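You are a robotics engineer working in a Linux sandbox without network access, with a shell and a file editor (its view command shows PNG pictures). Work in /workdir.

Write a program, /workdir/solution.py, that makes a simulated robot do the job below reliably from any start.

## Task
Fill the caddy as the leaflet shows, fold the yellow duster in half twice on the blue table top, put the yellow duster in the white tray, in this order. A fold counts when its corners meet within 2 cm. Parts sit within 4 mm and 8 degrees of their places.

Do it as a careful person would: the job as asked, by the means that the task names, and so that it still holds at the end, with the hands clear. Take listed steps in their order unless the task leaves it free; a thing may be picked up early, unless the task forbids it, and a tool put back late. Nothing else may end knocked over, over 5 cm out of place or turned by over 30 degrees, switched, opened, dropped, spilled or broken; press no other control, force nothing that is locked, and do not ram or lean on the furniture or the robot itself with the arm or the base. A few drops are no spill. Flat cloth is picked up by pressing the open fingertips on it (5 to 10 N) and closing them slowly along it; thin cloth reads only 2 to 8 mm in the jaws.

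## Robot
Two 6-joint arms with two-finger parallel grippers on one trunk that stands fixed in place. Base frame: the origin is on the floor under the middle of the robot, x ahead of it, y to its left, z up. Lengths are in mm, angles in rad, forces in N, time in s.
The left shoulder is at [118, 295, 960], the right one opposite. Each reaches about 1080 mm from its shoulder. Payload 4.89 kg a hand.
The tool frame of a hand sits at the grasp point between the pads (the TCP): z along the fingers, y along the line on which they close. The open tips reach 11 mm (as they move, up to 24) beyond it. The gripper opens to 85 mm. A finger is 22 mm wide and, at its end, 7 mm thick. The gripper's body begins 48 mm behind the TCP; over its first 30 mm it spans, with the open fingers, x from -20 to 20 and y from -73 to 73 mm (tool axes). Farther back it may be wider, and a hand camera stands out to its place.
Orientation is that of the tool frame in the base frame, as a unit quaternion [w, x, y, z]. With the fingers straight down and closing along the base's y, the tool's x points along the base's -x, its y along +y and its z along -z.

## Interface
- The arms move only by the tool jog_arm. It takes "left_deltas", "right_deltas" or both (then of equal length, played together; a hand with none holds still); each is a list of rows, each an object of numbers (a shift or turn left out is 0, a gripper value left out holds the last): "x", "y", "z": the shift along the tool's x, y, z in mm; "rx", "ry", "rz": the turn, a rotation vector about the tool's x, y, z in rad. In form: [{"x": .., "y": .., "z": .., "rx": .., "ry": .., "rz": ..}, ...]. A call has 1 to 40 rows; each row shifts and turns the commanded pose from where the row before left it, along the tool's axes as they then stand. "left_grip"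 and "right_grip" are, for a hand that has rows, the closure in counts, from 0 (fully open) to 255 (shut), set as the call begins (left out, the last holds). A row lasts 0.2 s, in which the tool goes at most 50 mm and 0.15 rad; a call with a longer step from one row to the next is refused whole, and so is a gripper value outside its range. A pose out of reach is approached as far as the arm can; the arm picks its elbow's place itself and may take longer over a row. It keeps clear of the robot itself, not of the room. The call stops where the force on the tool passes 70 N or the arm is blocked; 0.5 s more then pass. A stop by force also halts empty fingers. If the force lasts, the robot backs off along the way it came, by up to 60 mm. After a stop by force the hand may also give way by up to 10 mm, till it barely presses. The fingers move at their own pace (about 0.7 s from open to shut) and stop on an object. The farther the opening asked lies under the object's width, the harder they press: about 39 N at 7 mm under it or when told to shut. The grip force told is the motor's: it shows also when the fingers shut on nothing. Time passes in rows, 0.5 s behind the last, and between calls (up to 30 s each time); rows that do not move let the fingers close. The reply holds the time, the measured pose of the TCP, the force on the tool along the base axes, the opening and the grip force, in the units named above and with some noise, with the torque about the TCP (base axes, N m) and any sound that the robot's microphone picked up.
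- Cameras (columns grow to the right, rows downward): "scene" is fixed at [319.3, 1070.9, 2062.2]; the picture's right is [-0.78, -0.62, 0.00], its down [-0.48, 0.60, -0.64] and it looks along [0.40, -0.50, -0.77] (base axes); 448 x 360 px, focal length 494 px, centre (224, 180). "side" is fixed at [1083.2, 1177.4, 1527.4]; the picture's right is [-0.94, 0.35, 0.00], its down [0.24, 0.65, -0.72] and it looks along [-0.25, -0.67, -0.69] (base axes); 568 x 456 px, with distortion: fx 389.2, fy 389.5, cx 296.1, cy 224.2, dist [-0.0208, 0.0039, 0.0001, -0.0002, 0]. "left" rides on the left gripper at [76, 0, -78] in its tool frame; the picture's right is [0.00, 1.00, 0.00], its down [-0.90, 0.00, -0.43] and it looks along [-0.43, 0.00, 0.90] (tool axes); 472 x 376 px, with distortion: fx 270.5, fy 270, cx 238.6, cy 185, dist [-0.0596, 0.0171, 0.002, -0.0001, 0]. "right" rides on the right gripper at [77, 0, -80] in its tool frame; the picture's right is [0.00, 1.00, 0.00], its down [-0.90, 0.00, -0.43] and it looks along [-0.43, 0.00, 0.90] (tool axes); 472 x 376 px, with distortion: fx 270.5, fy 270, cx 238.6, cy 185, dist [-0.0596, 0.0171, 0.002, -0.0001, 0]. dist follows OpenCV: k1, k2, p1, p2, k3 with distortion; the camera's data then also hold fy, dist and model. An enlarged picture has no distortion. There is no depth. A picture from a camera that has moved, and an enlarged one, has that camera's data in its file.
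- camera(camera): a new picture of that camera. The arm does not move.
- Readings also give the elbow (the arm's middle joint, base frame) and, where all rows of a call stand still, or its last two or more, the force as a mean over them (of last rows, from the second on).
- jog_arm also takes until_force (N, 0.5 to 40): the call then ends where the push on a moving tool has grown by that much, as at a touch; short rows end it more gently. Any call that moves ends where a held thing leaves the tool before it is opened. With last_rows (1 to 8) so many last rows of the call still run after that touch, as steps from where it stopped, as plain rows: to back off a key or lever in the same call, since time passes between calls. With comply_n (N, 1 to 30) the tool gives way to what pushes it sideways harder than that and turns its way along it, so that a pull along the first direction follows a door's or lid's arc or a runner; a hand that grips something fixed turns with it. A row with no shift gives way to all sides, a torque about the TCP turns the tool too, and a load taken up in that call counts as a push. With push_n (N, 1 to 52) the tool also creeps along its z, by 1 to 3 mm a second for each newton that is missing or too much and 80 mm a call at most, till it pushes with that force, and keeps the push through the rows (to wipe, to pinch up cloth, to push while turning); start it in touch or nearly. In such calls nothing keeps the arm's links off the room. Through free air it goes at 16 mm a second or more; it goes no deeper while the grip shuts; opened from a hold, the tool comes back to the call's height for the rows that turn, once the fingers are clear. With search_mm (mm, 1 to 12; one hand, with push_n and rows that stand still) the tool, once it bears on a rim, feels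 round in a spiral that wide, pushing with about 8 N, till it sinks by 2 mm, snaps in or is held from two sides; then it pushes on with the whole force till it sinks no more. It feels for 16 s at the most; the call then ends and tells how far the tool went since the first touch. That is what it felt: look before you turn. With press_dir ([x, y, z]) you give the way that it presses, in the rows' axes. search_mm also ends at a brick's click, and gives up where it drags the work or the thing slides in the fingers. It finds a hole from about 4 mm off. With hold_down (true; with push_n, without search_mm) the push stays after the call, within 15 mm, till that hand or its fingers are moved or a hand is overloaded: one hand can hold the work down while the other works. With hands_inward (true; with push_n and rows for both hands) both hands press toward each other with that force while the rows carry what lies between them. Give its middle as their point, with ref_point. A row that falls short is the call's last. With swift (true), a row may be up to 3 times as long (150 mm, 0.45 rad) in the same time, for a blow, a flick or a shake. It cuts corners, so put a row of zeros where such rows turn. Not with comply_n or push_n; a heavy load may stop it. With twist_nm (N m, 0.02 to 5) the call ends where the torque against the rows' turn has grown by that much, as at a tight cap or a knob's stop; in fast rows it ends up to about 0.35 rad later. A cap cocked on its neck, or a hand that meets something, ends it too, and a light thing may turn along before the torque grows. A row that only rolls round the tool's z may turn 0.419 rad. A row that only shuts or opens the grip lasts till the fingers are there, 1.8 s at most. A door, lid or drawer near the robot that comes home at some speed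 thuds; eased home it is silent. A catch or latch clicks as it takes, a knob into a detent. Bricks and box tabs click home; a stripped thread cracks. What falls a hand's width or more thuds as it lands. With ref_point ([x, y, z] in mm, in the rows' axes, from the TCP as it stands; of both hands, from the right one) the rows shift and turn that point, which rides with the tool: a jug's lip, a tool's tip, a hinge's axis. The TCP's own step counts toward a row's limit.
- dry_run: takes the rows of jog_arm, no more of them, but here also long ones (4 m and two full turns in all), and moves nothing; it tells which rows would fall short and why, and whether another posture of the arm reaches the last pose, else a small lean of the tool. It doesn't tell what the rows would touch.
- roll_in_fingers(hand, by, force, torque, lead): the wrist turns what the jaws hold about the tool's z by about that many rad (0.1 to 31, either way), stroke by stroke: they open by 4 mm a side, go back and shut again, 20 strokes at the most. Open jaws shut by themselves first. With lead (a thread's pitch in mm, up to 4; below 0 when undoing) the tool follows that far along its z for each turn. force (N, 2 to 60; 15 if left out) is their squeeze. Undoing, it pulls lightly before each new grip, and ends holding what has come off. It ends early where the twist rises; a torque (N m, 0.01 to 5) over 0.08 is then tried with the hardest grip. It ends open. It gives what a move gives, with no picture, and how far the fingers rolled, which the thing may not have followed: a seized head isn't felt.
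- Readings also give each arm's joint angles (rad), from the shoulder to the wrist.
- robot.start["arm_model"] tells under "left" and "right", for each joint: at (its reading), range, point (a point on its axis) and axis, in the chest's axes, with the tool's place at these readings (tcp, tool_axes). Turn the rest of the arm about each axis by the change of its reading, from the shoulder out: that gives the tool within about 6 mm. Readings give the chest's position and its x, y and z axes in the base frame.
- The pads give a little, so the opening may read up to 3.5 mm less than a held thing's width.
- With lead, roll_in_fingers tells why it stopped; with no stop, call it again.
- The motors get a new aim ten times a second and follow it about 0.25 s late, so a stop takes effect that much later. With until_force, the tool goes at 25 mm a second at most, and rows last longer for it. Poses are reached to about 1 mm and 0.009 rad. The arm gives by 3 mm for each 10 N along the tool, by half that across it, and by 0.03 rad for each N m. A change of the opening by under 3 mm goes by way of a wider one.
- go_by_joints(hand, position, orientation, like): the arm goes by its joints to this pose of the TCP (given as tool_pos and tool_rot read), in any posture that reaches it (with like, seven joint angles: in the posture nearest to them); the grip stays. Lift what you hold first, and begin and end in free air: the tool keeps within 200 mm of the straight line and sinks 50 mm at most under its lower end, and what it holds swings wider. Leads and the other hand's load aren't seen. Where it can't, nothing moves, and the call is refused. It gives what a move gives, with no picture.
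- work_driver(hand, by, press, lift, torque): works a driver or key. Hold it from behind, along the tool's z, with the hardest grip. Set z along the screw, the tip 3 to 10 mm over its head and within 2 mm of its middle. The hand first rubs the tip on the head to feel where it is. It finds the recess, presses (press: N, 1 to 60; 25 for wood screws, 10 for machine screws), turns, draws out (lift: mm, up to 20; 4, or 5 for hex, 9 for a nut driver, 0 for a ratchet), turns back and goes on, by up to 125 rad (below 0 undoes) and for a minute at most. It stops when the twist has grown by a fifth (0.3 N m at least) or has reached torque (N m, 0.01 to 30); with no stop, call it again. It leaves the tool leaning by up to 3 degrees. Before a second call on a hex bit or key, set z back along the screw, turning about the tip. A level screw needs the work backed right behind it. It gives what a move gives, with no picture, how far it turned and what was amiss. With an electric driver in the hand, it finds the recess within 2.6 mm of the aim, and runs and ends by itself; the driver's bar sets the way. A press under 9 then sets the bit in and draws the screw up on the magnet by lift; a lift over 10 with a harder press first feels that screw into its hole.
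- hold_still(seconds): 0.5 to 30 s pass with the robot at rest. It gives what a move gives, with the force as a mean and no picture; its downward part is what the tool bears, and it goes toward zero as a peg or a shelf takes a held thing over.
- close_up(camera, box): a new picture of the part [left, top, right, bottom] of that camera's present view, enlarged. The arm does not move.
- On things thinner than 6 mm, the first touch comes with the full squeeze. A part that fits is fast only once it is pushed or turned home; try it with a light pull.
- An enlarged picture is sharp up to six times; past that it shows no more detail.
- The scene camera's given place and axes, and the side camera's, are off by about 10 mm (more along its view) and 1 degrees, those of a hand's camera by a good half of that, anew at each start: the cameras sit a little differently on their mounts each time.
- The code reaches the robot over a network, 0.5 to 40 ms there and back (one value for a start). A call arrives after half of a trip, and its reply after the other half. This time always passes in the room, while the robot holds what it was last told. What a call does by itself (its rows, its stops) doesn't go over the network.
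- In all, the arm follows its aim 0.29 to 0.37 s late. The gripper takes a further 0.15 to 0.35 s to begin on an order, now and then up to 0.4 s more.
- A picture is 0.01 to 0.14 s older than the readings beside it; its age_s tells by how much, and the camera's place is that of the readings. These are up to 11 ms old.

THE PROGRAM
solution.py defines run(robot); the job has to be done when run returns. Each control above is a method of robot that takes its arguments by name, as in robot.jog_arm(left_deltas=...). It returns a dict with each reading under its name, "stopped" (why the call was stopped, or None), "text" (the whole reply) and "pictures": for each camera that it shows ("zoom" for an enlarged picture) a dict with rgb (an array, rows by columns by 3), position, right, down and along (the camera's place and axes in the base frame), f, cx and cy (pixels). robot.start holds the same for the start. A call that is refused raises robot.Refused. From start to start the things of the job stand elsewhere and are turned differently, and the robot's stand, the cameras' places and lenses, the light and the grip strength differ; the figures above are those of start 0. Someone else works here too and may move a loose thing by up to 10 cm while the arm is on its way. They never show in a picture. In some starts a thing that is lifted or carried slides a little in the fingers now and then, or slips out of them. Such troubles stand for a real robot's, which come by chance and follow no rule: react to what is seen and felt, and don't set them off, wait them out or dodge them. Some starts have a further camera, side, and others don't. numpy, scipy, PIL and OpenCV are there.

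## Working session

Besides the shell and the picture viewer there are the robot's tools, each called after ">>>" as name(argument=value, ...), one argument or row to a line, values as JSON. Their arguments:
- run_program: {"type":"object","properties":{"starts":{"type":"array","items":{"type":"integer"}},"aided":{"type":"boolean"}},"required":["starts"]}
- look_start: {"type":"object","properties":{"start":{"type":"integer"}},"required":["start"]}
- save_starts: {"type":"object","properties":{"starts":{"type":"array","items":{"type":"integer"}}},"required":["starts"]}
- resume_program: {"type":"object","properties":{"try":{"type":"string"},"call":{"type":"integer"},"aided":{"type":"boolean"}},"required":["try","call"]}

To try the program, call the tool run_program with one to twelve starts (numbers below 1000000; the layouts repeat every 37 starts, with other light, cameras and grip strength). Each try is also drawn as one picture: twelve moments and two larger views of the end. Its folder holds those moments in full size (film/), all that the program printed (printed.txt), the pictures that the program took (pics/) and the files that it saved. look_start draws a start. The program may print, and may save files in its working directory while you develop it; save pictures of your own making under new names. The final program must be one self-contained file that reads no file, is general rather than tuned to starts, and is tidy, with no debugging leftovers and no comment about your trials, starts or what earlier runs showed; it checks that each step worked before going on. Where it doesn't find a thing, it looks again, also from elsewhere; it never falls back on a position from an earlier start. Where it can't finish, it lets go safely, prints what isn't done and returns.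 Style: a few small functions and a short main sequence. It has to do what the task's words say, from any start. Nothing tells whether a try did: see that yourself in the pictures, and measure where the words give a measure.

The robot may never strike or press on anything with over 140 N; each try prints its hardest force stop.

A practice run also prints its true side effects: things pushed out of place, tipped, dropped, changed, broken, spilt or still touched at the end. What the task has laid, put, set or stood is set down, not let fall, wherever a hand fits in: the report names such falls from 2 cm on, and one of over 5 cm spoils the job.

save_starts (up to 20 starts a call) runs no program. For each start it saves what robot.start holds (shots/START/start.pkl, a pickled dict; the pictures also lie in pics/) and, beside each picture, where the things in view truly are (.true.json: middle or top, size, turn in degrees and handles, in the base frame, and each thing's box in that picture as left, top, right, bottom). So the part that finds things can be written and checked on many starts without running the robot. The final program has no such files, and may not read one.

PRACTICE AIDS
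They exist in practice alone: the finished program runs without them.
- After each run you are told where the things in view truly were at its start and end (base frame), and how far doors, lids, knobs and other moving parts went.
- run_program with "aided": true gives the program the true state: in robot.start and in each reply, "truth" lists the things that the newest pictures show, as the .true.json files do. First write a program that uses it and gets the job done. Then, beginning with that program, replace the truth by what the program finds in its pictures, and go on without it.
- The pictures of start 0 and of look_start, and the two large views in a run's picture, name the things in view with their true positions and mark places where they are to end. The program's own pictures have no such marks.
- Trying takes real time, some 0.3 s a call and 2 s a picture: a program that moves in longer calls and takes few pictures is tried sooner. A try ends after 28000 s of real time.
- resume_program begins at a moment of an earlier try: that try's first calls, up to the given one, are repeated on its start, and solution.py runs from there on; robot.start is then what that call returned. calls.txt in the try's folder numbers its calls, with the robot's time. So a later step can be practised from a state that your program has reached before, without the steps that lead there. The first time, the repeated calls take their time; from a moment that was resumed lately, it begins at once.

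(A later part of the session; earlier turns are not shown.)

```bash
cd /workdir; cat src/88_outline.py src/90_duster.py src/99_main.py
```

```text
# ---------------------------------------------------------------- seeing the duster

FOLDED_SIZES = ((320, 320), (345, 345)), ((153, 285), (173, 346)), ((155, 155), (176, 176))


class Duster:
    """What the duster's outline tells: its sharp tips, the four-cornered shape nearest to it, and how it is folded."""

    def __init__(self, outline):
        self.outline, self.middle = outline, outline.mean(axis=0)
        self.share = cv2.contourArea(np.float32(outline[:, :2])) / DUSTER ** 2
        back, ahead = (np.array([unit(np.roll(outline, way * k, axis=0) - outline) for k in (6, 18)]) for way in (1, -1))
        angles = np.arctan2(np.cross(ahead, back)[..., 2], dot(ahead, back)) % (2 * np.pi)
        blunt = (0.7, 0.3) @ angles
        tips = (blunt == ndimage.minimum_filter1d(blunt, 31, mode="wrap")) & (blunt < 2.6)
        self.tips, self.bluntness = outline[tips], np.maximum(blunt[tips] - 1.8, 0)
        self.outward = -unit(back[1] + ahead[1])[tips]
        self.corners = self.four_corners()
        self.sides = norm(np.roll(self.corners, -1, axis=0) - self.corners)
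        rim = np.concatenate([spaced(a, b, 1.5) for a, b in zip(self.corners, np.roll(self.corners, -1, axis=0))])
        self.cuts = cKDTree(outline).query(self.corners)[0]
        self.ragged = max(cKDTree(rim).query(outline)[0].max(), self.cuts.max())

    def four_corners(self):
        """Where the lines meet that fit the middles of the outline's four sides."""
        middle, size, angle = cv2.minAreaRect(np.float32(self.outline[:, :2]))
        self.size = np.sort(size)
        T = pose(np.r_[middle, self.middle[2]], np.radians(angle) * Z)
        own, lines = local(T, self.outline) / np.r_[size, 2] * 2, []
        for normal in (-Y, X, Y, -X):
            side = self.outline[own @ normal > 1.3 * np.abs(own @ np.cross(Z, normal)), :2]
            dx, dy, x, y = cv2.fitLine(np.float32(side), cv2.DIST_L1, 0, 0.01, 0.01).ravel() if len(side) > 1 else np.zeros(4)
            lines.append(np.cross((x, y, 1), (x + dx, y + dy, 1.0)))
        crossings = np.cross(np.roll(lines, 1, axis=0), lines)
        if np.abs(crossings[:, 2]).min() < 0.7:
            return box(T, np.divide(size, 2), 0)[[0, 4, 6, 2]]
        return crossings / crossings[:, 2:] * (1, 1, self.middle[2])

    def legs(self):
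        """If the duster lies folded on its diagonal: each end of that fold, its width, and the corner to which its edge runs."""
        hull = self.outline[cv2.convexHull(np.float32(self.outline[:, :2]), returnPoints=False)[:, 0]]
        ends = max(permutations(hull, 2), key=lambda ends: norm(ends[0] - ends[1]))
        legs = []
        for end, other in permutations(ends) if norm(ends[0] - ends[1]) > 370 and 0.36 < self.share < 0.62 else ():
            rays = self.outline - end
            edge = unit(min(rays[np.abs(norm(rays) - DUSTER) < 40], key=lambda ray: unit(ray) @ (other - end)))
            length = (rays @ edge)[norm(np.cross(rays, edge)) < 5].max()
            if edge @ unit(other - end) < 0.87:
                near = rays[norm(rays) < 45]
                legs.append((end, norm(near[:, None] - near).max(), end + length * edge))
        return legs

    def corner(self, way):
        """The corner that lies this way from the middle, and the direction in which it points."""
        k = np.argmax(self.corners @ way)
        return self.corners[k], level(self.corners[k] - self.corners[k - 2])

    def side(self, way):
        """The middle of the side that lies this way from the middle, and the direction in which it faces."""
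        middles = (self.corners + np.roll(self.corners, 1, axis=0)) / 2
        k = np.argmax(middles @ way)
        return middles[k], level(middles[k] - middles[k - 2])

    def lies_folded(self, times, slack=0):
        """Whether the outline is that of the duster folded in half so many times, with its corners together."""
        least, most = np.array(FOLDED_SIZES[times])
        return self.ragged < 13 + slack and np.all(self.size < most + slack) and np.all(np.sort(self.sides)[::2] > least - slack)


def see_duster(arms, room, sky, near, height=2):
    """The duster as it shows from right above. Where it is not near the spot, the table is searched."""
    park(arms[1])
    chart = Chart(shifted(room.table, height * Z), TABLE_HALF + 10, 1)
    for spot in (near, *carry(room.table, grid([-100], [-350, 0, 350], [0]))):
        yellow, width = np.zeros(chart.shape), None
        for _ in range(2):
            go_to_look(arms[0], room.table, spot - 45 * axis(room.table, 0), (15, 0, 470), sky=sky)
            view = snap(arms[0], spot if width else None, width)
            share, seen = chart.share([view], duster_pixels)
            yellow = np.where(seen > 0.9, share, yellow)
            patch = next(blobs(yellow > 0.5), None)
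            if patch is None:
                break
            spot = chart.points[patch].mean(axis=0)
            width = 2 * norm(chart.points[patch] - spot).max() + 40
        else:
            cells = max(cv2.findContours(np.uint8(patch), cv2.RETR_EXTERNAL, cv2.CHAIN_APPROX_NONE)[0], key=len)[:, 0]
            return Duster(ndimage.gaussian_filter1d(chart.points[cells[:, 1], cells[:, 0]], 1, axis=0, mode="wrap"))
    raise Lost("the duster was not found")


# ---------------------------------------------------------------- spreading, folding and putting away the duster

INSET, CORNER_OPENING, FOLD_OPENING = 23, 42, 45
SHEET_ENDS, FOLD_ENDS = (325, 245, 230, 215, 200, 185, 170), (185, 172, 160, 145, 130)
MOST_STEPS, STEPS_OF_AN_ATTEMPT = 36, 11

# Least and most that the jaws should read; on the strip, the hand at the loose edges holds more than that at the crease
ANY_LAYERS, ONE_LAYER, TWO_LAYERS, FOUR_LAYERS = (0.9, 30), (0.9, 6.5), ((2.5, 3.65), 5.5), (2.3, 9)


def corner_grips(room, duster, tips, aside=0):
    """Steps that pinch a ridge across each of these tips."""
    outward = duster.outward[tips]
    return grips(room, duster.tips[tips] - 11 * outward + np.cross(Z, outward) * np.reshape(aside, (-1, 1)), outward)


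def put_down(arms, room, sky):
    """After a mishap, let go of the duster where it lies, or first lay it on the table with a hand that still holds it."""
    holding = [arm for arm in arms if holds_cloth(arm) and at(arm.pose)[2] > sky.base + 60][:1]
    let_loose([arm for arm in arms if arm not in holding], 40)
    for arm in holding:
        park(arms[arm is arms[0]])
        start = steps_at(carry(arm.pose, [finger_tip(0) * Z]) + 30 * Z, bearing(axis(arm.pose, 1)))
        try:
            follow(easiest(sky, [(0, [arm], way) for way in trailing(start, diagonal(room, arm.side))])[0], 1, speed=150)
        except Trouble:
            spots = np.r_[[at(arm.pose) * (1, 1, 0) + (sky.base + 400) * Z], stops_of(room.bay, ONTO_A_HEAP)]
            leaning = unit(0.5 * level(spots[-1] - arm.shoulder) - Z)
            arm.go(*(arm.within_reach(arm.rolled(spot, leaning, arm.roll(arm.pose))) for spot in spots), speed=150)
        let_loose([arm], 40)


def fetch(arm, room, sky, holds, opening):
    """Take the duster by one of these holds, and lay it out along the bay's diagonal."""
    lane = diagonal(room, arm.side)
    paths, _ = easiest(sky, [(cost + k, [arm], way) for cost, start in holds for k, way in enumerate(trailing(start, lane))])
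    pinch(paths, opening, ANY_LAYERS)
    follow(paths, 1, 3, speed=170)
    follow(paths, 3, speed=130)
    let_loose([arm], CORNER_OPENING)


def unfold(arm, room, sky, duster, opens):
    """Open a fold that is not good enough: a narrow pinch takes only its top corner."""
    tip, out = duster.corner(opens)
    fetch(arm, room, sky, [(inset, grips(room, tip[None] - inset * out, out)) for inset in (32, 50)], 26)


def lay_as_triangle(arms, room, sky, duster):
    """Lift the duster by two crisp tips far apart, draw it out between them, and lay it down folded on that line."""
    side, choices = arms[0].side, []
    for ends in map(list, permutations(range(len(duster.tips)), 2)):
        apart = norm(np.subtract(*duster.tips[ends]))
        if apart > 150:
            start = corner_grips(room, duster, ends, [7 * arm.side for arm in arms])
            way = laying(start, 405, diagonal(room, -side), side, FROM_THE_DIAGONAL)
            choices.append((20 * duster.bluntness[ends].sum() - apart / 8, arms, way))
    paths, _ = easiest(sky, choices)
    pinch(paths, CORNER_OPENING, ANY_LAYERS)
    follow(paths, 1, 3, speed=170)
    draw_out(paths, 3)
    follow(paths, 4, speed=130)
    let_loose(arms, CORNER_OPENING)


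def leg_holds(room, duster):
    """Holds on a triangle. Along the leg to its sharper end one layer stands out: one hand takes the very edge of that
    near the apex, the other takes an end of the fold."""
    legs = sorted(duster.legs(), key=lambda leg: leg[1])
    apex, along = legs[0][2], unit(legs[0][0] - legs[0][2])
    for (end, _, _), (cost, inset, slack, span) in zip(legs, ((0, 29, 21, DUSTER - 68), (10, 13, 0, DUSTER - 25))):
        inward = unit(duster.middle - end)
        start = grips(room, np.array([apex + inset * along, end + 16 * inward]), np.array([along, -inward]))
        yield cost, start, np.outer((slack, 0), along), span


def edge_holds(room, duster):
    """Holds on an open duster: each hand takes up one of its edges near a corner. A hem only opens where it hangs at
    the bottom, so the edge should be one of full length, and best the one that trailed last time."""
    for k in range(4):
        ends, along = duster.corners[[k - 1, k]], unit(duster.corners[k] - duster.corners[k - 1])
        inward = unit(np.cross(along, np.cross(duster.middle - ends[0], along)))
        start = grips(room, ends + np.outer((INSET, -INSET), along) + 13 * inward, inward)
        short = max(DUSTER - 6 - duster.sides[[k - 1, k - 3]].mean(), 0)
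        yield 2 * short - 12 * inward @ axis(room.bay, 0), start, np.zeros((2, 3)), DUSTER - 2 * INSET


def slide(arm, room, sky, start, goal):
    """Press on the duster at one pose on the table, and slide it to another."""
    turn = wrapped(bearing(axis(goal, 0)) - bearing(axis(start, 0)))
    first = grips(room, at(start)[None], axis(start, 1))
    path = easiest(sky, [(0, [arm], [first, first + np.r_[(at(goal) - at(start))[:2], 0, turn, 0]])])[0][arm]
    touch_down({arm: path}, FULLY_OPEN)
    arm.go(shifted(path[1], at(arm.pose) - at(path[0])), speed=60, push_n=4)
    let_loose([arm], FULLY_OPEN)


def slide_in(arms, room, sky, end, wanted, behind):
    """Where the hands could not draw the duster far enough into the bay, slide it the rest of the way."""
    if end < wanted - 1:
        park(arms[1])
        slide(arms[0], room, sky, *room.bay @ pose(np.outer((end - behind, wanted - behind), X)))


def lay_as_sheet(arms, room, sky, holds):
    """Lift the duster by two neighbouring corners, and draw it over the table's edge into the bay."""
    choices = []
    for cost, start, slack, span in holds:
        for order, end in product(([0, 1], [1, 0]), SHEET_ENDS):
            way = laying(start[order], span, room.bay, arms[0].side, as_a_sheet(end))
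            way[1:3, :, :3] += slack[order]
            choices.append((cost - min(end, 260) / 10, arms, way))
    paths, way = easiest(sky, choices)
    pinch(paths, CORNER_OPENING, ANY_LAYERS)
    follow(paths, 1, 3, speed=170)
    draw_out(paths, 3)
    follow(paths, 4, -2, speed=130)
    jog(still(arms), opening=18)
    follow(paths, -2, speed=70)
    lift_clear(arms)
    slide_in(arms, room, sky, local(room.bay, way[-3, 0, :3])[0], SHEET_ENDS[0], 70)


def pat_corners(arm, room, sky, duster):
    """Press down the corners that the fingers have left curled."""
    for corner in duster.corners[np.argsort(bearing(duster.corners - duster.middle))]:
        out = level(corner - duster.middle)
        ways = [[grips(room, (corner - inset * out)[None], heading(bearing(out) + turn)) + (0, 0, z, 0, 0)
                 for inset, z in ((20, 0), (48, 30), (22, 8))] for turn in np.arange(4) * np.pi / 4]
        with suppress(Trouble):
            path = easiest(sky, [(k, [arm], way) for k, way in enumerate(ways)])[0][arm]
            travel(arm, sky, path[1], opening=12, speed=240, low=True)
            arm.go(path[2], speed=80)
            arm.go(shifted(path[0], -12 * Z), speed=25, until_force=9)
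            arm.go(shifted(arm.pose, 40 * Z))


def spread_out(arms, room, sky, duster, shapes):
    """Get the duster one step nearer to lying flat; where it keeps coming out in the same shape, begin anew."""
    shape, patience = ("triangle", 2) if duster.legs() else ("open", 6) if duster.share > 0.55 else ("heap", 1)
    shapes.append(shape)
    with suppress(OutOfReach):
        if shapes[-patience - 1:].count(shape) <= patience:
            if shape == "heap":
                return lay_as_triangle(arms, room, sky, duster)
            return lay_as_sheet(arms, room, sky, (leg_holds if shape == "triangle" else edge_holds)(room, duster))
    shapes.clear()
    holds = [(5 * bluntness, corner_grips(room, duster, [k])) for k, bluntness in enumerate(duster.bluntness)]
    fetch(arms[0], room, sky, [*holds, (50, grips(room, duster.middle[None], axis(room.bay, 1)))], CORNER_OPENING)


def fold(arms, room, sky, duster, opens):
    """Lift the duster by the line on which it is to be folded, and draw it, hanging in half, onto the table. Takes and
    returns the way in which its loose edges lie from its middle."""
    choices = []
    for corners, cuts in ((np.roll(duster.corners, k, axis=0), np.roll(duster.cuts, k)) for k in range(4)):
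        a, b = corners[:2].mean(axis=0), corners[2:].mean(axis=0)
        across = (norm(corners[0] - corners[1]) + norm(corners[2] - corners[3])) / 2
        on_top = arms[0].side * np.cross(a - b, corners - b)[:, 2] > 0
        start = grips(room, np.array([a, b]) + np.outer((INSET, -INSET), unit(b - a)), np.cross(Z, b - a))
        span = norm(b - a) * 1.02 - 2 * INSET
        cost = abs(across - DUSTER) / 5 + cuts[on_top].max() / 5 + 2 * abs(unit(b - a) @ axis(room.bay, 0))
        for end in FOLD_ENDS if across > 0.8 * DUSTER else ():
            choices.append((cost - end / 15, arms, laying(start, span, room.bay, arms[0].side, as_a_fold(end))))
    paths, way = easiest(sky, choices)
    pinch(paths, FOLD_OPENING, ONE_LAYER if duster.share > 0.7 else TWO_LAYERS, evenly=True, gently=True)
    follow(paths, 1, 7, speed=130)
    follow(paths, 7, speed=80)
    let_loose(arms, 22, backward=True)
    slide_in(arms, room, sky, local(room.bay, way[-1, 0, :3])[0], FOLD_ENDS[1], 30)
    first, last = (level(way[k, 0, :3] - way[k, 1, :3]) for k in (0, -1))
    return (opens @ first) * last - axis(room.bay, 0)


def find_tray(arm, room, sky):
    view = look(arm, room.table, at(room.tray), (-60, 0, 450), sky=sky)
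    room.tray = locate([view], "white", TRAY_HALF, Chart(room.tray, (260, 260), 4))


def put_in_tray(arm, room, sky, duster, crease):
    """Tow the square into the tray by its last crease, which lies this way; returns the angle by which it has turned."""
    middle, out = duster.side(crease)
    start, choices = grips(room, middle[None] - 19 * out, out) + (0, 0, 0, 0, 0.12), []
    for lane in room.tray @ pose((4 - TRAY_HEIGHT) * Z, np.outer(np.arange(4) * np.pi / 2, Z)):
        way = towing(start, lane)
        swept = way[2:-len(OVER_THE_RIM), 0, :3]
        blocked = np.mean(~room.on(swept, "table") | (sky.top(swept, 40) > sky.base + 12))
        choices.append((np.abs(np.diff(way[:, 0, 3])).sum() + norm(np.diff(swept, axis=0)).sum() / 100 + 20 * blocked, [arm], way))
    paths, way = easiest(sky, choices)
    pinch(paths, 48, FOUR_LAYERS, evenly=True)
    follow(paths, 1, speed=90)
    let_loose(paths, 22, backward=True)
    return way[-1, 0, 3] - way[0, 0, 3]


def in_the_tray(room, duster):
    return outside(local(room.tray, duster.outline), TRAY_HALF).max() < -3


def fold_and_put_away(arms, room):
    """Look at the duster, take the step that its shape calls for, and so on till it lies folded in the tray;
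    returns what is not done."""
    room.duster[:], room.bay = False, find_bay(room)
    middle, crease = carry(room.bay, [DUSTER / 2 * X])[0], None
    near, made, shapes, patted, opens, searches = middle, 0, [], False, np.zeros(3), 0
    for step in range(MOST_STEPS):
        sky, slack = Skyline(room, PARTS), 8 * (step + STEPS_OF_AN_ATTEMPT > MOST_STEPS)
        try:
            duster = see_duster(arms, room, sky, near, 2 + 3 * made)
            folds = max((times for times in range(made + 1) if duster.lies_folded(times, slack * bool(times))), default=None)
            spoilt, near, made = made > 0 and folds is None and duster.share < 0.6, middle, folds or 0
            if spoilt:
                unfold(arms[0], room, sky, duster, opens)
            elif duster.share > 0.97 and duster.ragged < 22 and not patted:
                patted = True
                pat_corners(arms[0], room, sky, duster)
            elif folds is None:
                patted = False
                spread_out(arms, room, sky, duster, shapes)
            elif folds < 2:
                made += 1
                opens, crease = fold(arms, room, sky, duster, opens * folds), axis(room.bay, 0)
                shapes.clear()
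            else:
                find_tray(arms[0], room, sky)
                if in_the_tray(room, duster):
                    return [] if duster.lies_folded(2) else ["the duster's corners may not meet"]
                turn = pose(turn=put_in_tray(arms[0], room, sky, duster, crease) * Z)
                (opens, crease), near = carry(turn, [opens, crease]), at(room.tray)
        except MISHAPS as trouble:
            print(trouble)
            with suppress(*MISHAPS):
                put_down(arms, room, sky)
            searches += isinstance(trouble, Lost)
            if searches > 2:
                break
    return ["the duster does not lie folded twice in the tray"]


# ---------------------------------------------------------------- the job

def find_room(robot, arms):
    """Find the table, put the nearer arm first and park the other, and let the nearer one look round."""
    table = find_table(robot, arms)
    arms.sort(key=lambda arm: norm(arm.shoulder - at(table)))
    park(arms[1])
    with suppress(*MISHAPS):
        return explore(arms[0], table)
    arms[0].mount_error = np.eye(4)
    return explore(arms[0], shifted(table, -40 * axis(table, 0)))


def run(robot):
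    readings = dict(robot.start)
    arms = [Arm(robot, name, readings) for name in ("left", "right")]
    try:
        room = find_room(robot, arms)
    except MISHAPS as trouble:
        print(f"Not done: all of the job, as {trouble}")
        return
    not_done = fill_caddy(arms[0], room)
    not_done += fold_and_put_away(arms, room)
    for arm in arms:
        with suppress(Trouble):
            park(arm)
    print("Not done: " + "; ".join(not_done) if not_done else "Done")
```

```bash
cd /workdir; cat /tmp/l.py /tmp/c.py /tmp/h.py; cat src/80_caddy.py
```

```text
import sys,json,time; sys.path.insert(0,'/workdir/tools'); sys.path.insert(0,'/tmp')
from data import *
from m import pics,num,mos
S=build(); use(S,globals()); np.set_printoptions(suppress=True,precision=2,linewidth=200)
def pic(f):
    p=json.load(open(f[:-3]+'json')); p['rgb']=cv2.imread(f)[:,:,::-1].copy(); return p
def view(f,arm):
    p=pic(f); C=frame(np.array(p['position']),np.array(p['right']),np.array(p['along']))
    arm.pose=C@np.linalg.inv(frame(CAMERA_AT,Y,np.array([-.43,0,.9]))); arm.opening=85; return View(p,arm)
def rough(s):
    d=f'/workdir/runs/052_start{s}/pics/'; vs=[View(pic(d+f'000_{n}.png')) for n in('scene','side') if glob.glob(d+f'000_{n}.png')]
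    return facing_away(find_rectangle(vs,"table",TABLE_HALF+20,Chart(pose((600,0,TABLE_HEIGHT)),(1300,1500),20))[0])
from l import *
import pickle
out={}
for s in map(int,sys.argv[1:]):
    arm=FakeArm(); V=[view(f,arm) for f in pics(s)[:10]]; table=rough(s)
    c0,m=best_caddy(V[:4],table); near=V[4:8]; views=V[:4]+V[8:]
    res=[]
    for by in grid([0,-9,9],[0,-9,9],[0]):
        arm.mount_error=pose(by); 
        start=find_caddy(near[1],table)[0]
        c,e=fit_edges(CADDY,start,near+views,(12,12,9,9,6,6,4,3,2,1.5,1.5),(30,30,30,0,0,.1),calibrate=True)
        res.append((fit_edges(CADDY,c,near,(1.5,),np.zeros(6))[1],c,arm.mount_error))
    e,c,me=max(res,key=lambda r:r[0]); print(s,np.array([r[0] for r in res]),at(c),at(me),np.degrees(Rotation.from_matrix(me[:3,:3]).as_rotvec()),flush=True)
    pickle.dump((me,arm.balance),open(f'/tmp/me{s}.pkl','wb'))
from l import *
import pickle
D=pickle.load(open('/tmp/fina.pkl','rb'))+pickle.load(open('/tmp/finb.pkl','rb')); ims=[]
for name,sp,f,me,bal,outline in D:
    arm=FakeArm(); arm.mount_error,arm.balance=me,bal; v=view(f,arm); d=Duster(outline)
    chart=Chart(pose(d.middle,bearing(d.corners[1]-d.corners[0])*Z),(100,100),0.7)
    rgb=sample(v.rgb,v.project(chart.points)); shade=np.log(rgb[...,:2].sum(-1)+20)
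    inside=cv2.fillPoly(np.zeros(chart.shape,np.uint8),[np.int32(local(chart.pose,outline)[:,1::-1]/chart.cell+chart.count)],1)
    depth=chart.cell*depth_in(inside)
    best=np.zeros(chart.shape)
    for a in range(0,180,15):
        y,x=np.mgrid[-12:13,-12:13]; c,s=np.cos(np.radians(a)),np.sin(np.radians(a)); p,q=c*x+s*y,-s*x+c*y
        g=np.exp(-p*p/2/1.2**2-q*q/2/5**2); k=g*(p*p/1.2**2-1); k-=g*k.sum()/g.sum()
        best=np.maximum(best,np.abs(cv2.filter2D(shade,-1,k/np.abs(k).sum())))
    noise=np.median(best[depth>30]); r=best/noise*(depth>3.5)
    res=[]
    for th in(3.5,5,7):
        lab,n=ndimage.label(r>th,np.ones((3,3))); m=np.bincount(lab.ravel())[lab]*(lab>0)>25
        res.append(round(float(depth[m&(depth<45)].max(initial=0))))
        if th==5: m5=m
    print(name,sp,'noise %.4f'%noise,res,d.size.round(),'px %.2f'%v.pixel_size(d.middle))
    im=np.uint8(rgb[...,::-1].clip(0,255)).copy(); im2=cv2.cvtColor(np.uint8((r*25).clip(0,255)),cv2.COLOR_GRAY2BGR); im2[m5]=(0,0,255)
    cv2.putText(im,f'{name} {sp}',(90,140),0,.7,(0,0,0),2); ims.append(np.hstack([im,im2]))
while len(ims)%3: ims.append(0*ims[0])
cv2.imwrite('/workdir/view/a.png',np.vstack([np.hstack(ims[i:i+3]) for i in range(0,len(ims),3)]))


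# ---------------------------------------------------------------- filling the caddy

MOST_SHIFTS = 3


def pick(arm, room, part, plan, views):
    """Look once more from just above the part, then take it."""
    travel(arm, Skyline(room, PARTS), shifted(plan.start @ plan.hold, HOVER * Z), opening=plan.pick_opening)
    view = snap(arm, middle_of(part), 40 + part.shape.height)
    seen, edges = fit_edges(part.shape, plan.start, [view], (3, 2, 1.5), (2, 2, 0, 0, 0, 0.05))
    if edges < 0.35 or norm(at(seen) - at(plan.start)) > 3:
        raise Trouble(f"the {part.name} has moved")
    target = fit_edges(part.shape, plan.start, views + [view], (2, 1.5), FLAT)[0] @ plan.hold
    arm.settle_at(shifted(target, HOVER * Z))
    if arm.go(target, until_force=6) and at(arm.pose)[2] > at(target)[2] + 2:
        raise Trouble(f"the fingers met something on their way to the {part.name}")
    arm.settle_at(target)
    part.pose, part.inserted = None, False
    arm.grip(0)
    if abs(arm.opening + 1.5 - plan.width) > 4:
        raise Trouble(f"the fingers did not close on the {part.name}")


def seen_hold(arm, part, hold):
    """The tool's pose on the held part: as it was, unless the hand's camera clearly shows that the part has slid."""
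    tool, pads = arm.pose, pose(10 * Z)
    held = tool @ np.linalg.inv(hold)
    view = snap(arm, middle_of(part, held), 25 + part.shape.height)
    fits = []
    for drop, turn in grid([0, 4, 8, 12], [0, -0.12, 0.12]):
        slid = shifted(tool, -drop * Z) @ pads @ pose(turn=turn * Y) @ np.linalg.inv(hold @ pads)
        T, edges = fit_edges(part.shape, slid, [view], (3, 2, 1.5, 1, 1), (3, 0.3, 3, 0, 0.1, 0), tool[:3, :3])
        step = step_between(held @ hold @ pads, T @ hold @ pads)
        slide = norm(step[:3]) + 40 * norm(step[3:])
        fits.append((edges - 0.015 * slide + 0.05 * (slide < 5), edges, slide, T))
    _, edges, slide, T = max(fits, key=lambda fit: fit[0])
    return np.linalg.inv(T) @ tool if edges > 0.4 and slide > 8 else hold


def lower(arm, target):
    """Lower the hand gently to the target and a little beyond, till something bears."""
    arm.go(shifted(target, -8 * Z), speed=12, until_force=4)


def release(arm, part, plan):
    part.pose = shifted(plan.goal, (at(arm.pose) - at(plan.goal @ plan.hold)) * (1, 1, 0))
    part.leads = [part.pose]
    arm.grip(plan.place_opening)
    arm.go(shifted(arm.pose, HOVER * Z), speed=100)


def carry_to(arm, room, part, plan, height):
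    """Bring the held part to this height above its goal."""
    load = carry(np.linalg.inv(plan.hold), part.shape.skin[:400])
    travel(arm, Skyline(room, PARTS), shifted(plan.goal @ plan.hold, height * Z), load)
    plan.hold = seen_hold(arm, part, plan.hold)


def insert(arm, room, part, plan):
    """Put the held part in its hole, feeling for the hole where the part bears on its rim."""
    goal_on_caddy = np.linalg.inv(room.caddy) @ plan.goal
    for _ in range(3):
        carry_to(arm, room, part, plan, CADDY.depth + 22)
        held = carry(arm.pose @ np.linalg.inv(plan.hold), part.shape.corners)
        track_caddy(room, [snap(arm).without([held])], room.caddy)
        plan.goal = room.caddy @ goal_on_caddy
        target = plan.goal @ plan.hold
        arm.settle_at(shifted(target, (CADDY.depth + 5) * Z))
        lower(arm, target)
        if 9 < at(arm.pose)[2] - at(target)[2] < CADDY.depth + 8:
            arm.grip(None, push_n=8, search_mm=3, press_dir=(-arm.pose[2, :3]).tolist())
        if at(arm.pose)[2] - at(target)[2] < 9:
            part.inserted = True
            return release(arm, part, plan)
        arm.go(shifted(arm.pose, 20 * Z), speed=100)
    raise Trouble(f"the {part.name} does not go into its hole")


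def in_its_hole(room, part):
    hole = hole_of(room.caddy, part)
    upright = abs(part.pose[2, 2]) > 0.99 and (part.pose[2, 2] > 0 or not part.shape.ends_differ)
    return upright and norm(middle_of(part) - middle_of(part, hole)) < 4


def seen_seated(arm, room, part):
    """Whether the part is seen from two sides to sit in its hole."""
    views = [close_look(arm, room, part, (-100, side, 210)) for side in (-80, 80)]
    part.pose, edges = fit_edges(part.shape, part.pose, views, (5, 3, 2, 1.5), (2, 2, 1, 0.02, 0.02, 0.02), ground=room.ground)
    track_caddy(room, [view.without([carry(part.pose, part.shape.corners)]) for view in views], room.caddy)
    return edges > 0.5 and in_its_hole(room, part)


def put_aside(arm, room, part, views, away_from):
    """Stand the part on a free spot, or else lay it there with its top toward the robot; false if neither can be done."""
    spots = free_spots(room, [other for other in PARTS if other is not part], at(part.pose))
    spots = spots[norm(spots - away_from) > 110][:40:13]
    ways = [shifted(room.table, -at(room.table)) @ pose(turn=tilt * Y) @ pose(turn=turn * Z)
            for tilt, turn in grid([0, -np.pi / 2], [0] if part.shape.round else [0, np.pi / 2])]
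    plans = (plan_transfer(arm, room, part, goal) for way in ways for goal in laid_down(room, part.shape, spots, way)[0])
    plan = next(filter(None, plans), None)
    if plan:
        pick(arm, room, part, plan, views)
        carry_to(arm, room, part, plan, 22)
        lower(arm, plan.goal @ plan.hold)
        release(arm, part, plan)
    return plan is not None


def make_room(arm, room, part):
    """Move the loose part that stands nearest to this one out of the way; false if none is near or can be taken."""
    distance = lambda other: norm(middle_of(other) - middle_of(part))
    loose = [other for other in PARTS if other is not part and not other.placed and other.leads]
    return any(put_aside(arm, room, other, inspect(arm, room, other), middle_of(part))
               for other in sorted(loose, key=distance) if distance(other) < 90)


def advance(arm, room, part):
    """Put the part in its hole or, where that takes more than one grasp, get one step nearer to it."""
    views = inspect(arm, room, part)
    part.placed = in_its_hole(room, part)
    if part.placed:
        return
    if beside_duster(room, part):
        raise Trouble(f"the duster lies too near to the {part.name}")
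    plan = plan_transfer(arm, room, part, hole_of(room.caddy, part))
    if not plan or (plan.cost > 9 and part.pose[2, 2] < 0.7):
        if put_aside(arm, room, part, views, at(room.caddy)):
            return
    if plan:
        pick(arm, room, part, plan, views)
        insert(arm, room, part, plan)
        part.placed = seen_seated(arm, room, part)
    elif not make_room(arm, room, part):
        raise Trouble(f"the {part.name} cannot be got at")


def let_go(arm, room):
    """Put what the hand still holds on a free spot, and raise the hand."""
    if arm.holds:
        arm.go(shifted(arm.pose, 30 * Z), speed=100)
        spot = free_spots(room, PARTS, at(arm.pose))[0]
        travel(arm, Skyline(room, PARTS), shifted(arm.pose, spot + 130 * Z - at(arm.pose)), grid([-30, 30], [-30, 30], [90]))
        arm.go(shifted(arm.pose, -130 * Z), speed=25, until_force=4)
    arm.grip(arm.opening + 10)
    arm.go(shifted(arm.pose, 60 * Z), speed=100)


def beside_duster(room, part):
    """Whether the fingers could catch the duster along with the part, or it lies by the part's hole."""
    corners = carry(np.array([part.pose, hole_of(room.caddy, part)]), part.shape.corners)
    return room.shifts < MOST_SHIFTS and room.chart.cell * room.chart.read(depth_in(~room.duster), corners).min() < 27


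def shift_duster(arm, room):
    """Take the crumpled duster by its middle and set it down on a free spot farther from the board."""
    middle, points = room.chart.points[room.duster].mean(axis=0), room.chart.points
    away, room.duster, room.shifts = level(middle - at(room.board)), np.zeros_like(room.duster), room.shifts + 1
    sky = Skyline(room, PARTS)
    bare = (sky.top(points, 4) < sky.base + 4) & (outside(room.chart.own, TABLE_HALF) < -35) & ~room.on(points, "tray")
    cramped = np.maximum(80 - room.chart.cell * depth_in(bare), 0) + np.maximum(70 - norm(points - middle), 0)
    costs = norm(points - middle - 80 * away) + 5 * cramped
    by = points.reshape(-1, 3)[costs.argmin()] - middle
    start, lift = grips(room, (middle + 15 * away)[None], np.cross(Z, away)), max(80, 0.8 * norm(by))
    way = [start + np.r_[t * by + z * Z, 0, 0] for t, z in ((0, 0), (0, lift), (1.2, lift - 10), (1, 15))]
    paths, _ = easiest(sky, [(0, [arm], way)])
    travel(arm, sky, approach(arm, paths[arm][0])[0])
    pinch(paths, 70, ANY_LAYERS)
    follow(paths, 1, speed=90)
    let_loose([arm], 70)


def recover(arm, room, part, misses):
    """Clear the hand, shift the duster if it touches the part or may hide it, and look over the table anew."""
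    with suppress(*MISHAPS):
        let_go(arm, room)
        if room.duster.any() and (misses in (2, 4) or (part.pose is not None and beside_duster(room, part))):
            shift_duster(arm, room)
    with suppress(*MISHAPS):
        survey(arm, room, whole_table=misses % 2 == 1)


def fill_hole(arm, room, part):
    """Work at the part till it sits in its hole, or till it has been looked for in vain several times."""
    misses = 0
    for _ in range(10):
        try:
            advance(arm, room, part)
        except MISHAPS as trouble:
            print(trouble)
            misses = 0 if part.leads else misses + 1
            if misses > 4:
                break
            recover(arm, room, part, misses)
        if part.placed:
            part.pose = hole_of(room.caddy, part)
            break
    return part.placed


def fill_caddy(arm, room):
    """Put the parts in their holes in the leaflet's order; returns what is not done."""
    with suppress(*MISHAPS):
        survey(arm, room)
    return [f"the {part.name} is not in the caddy" for part in PARTS if not fill_hole(arm, room, part)]
```

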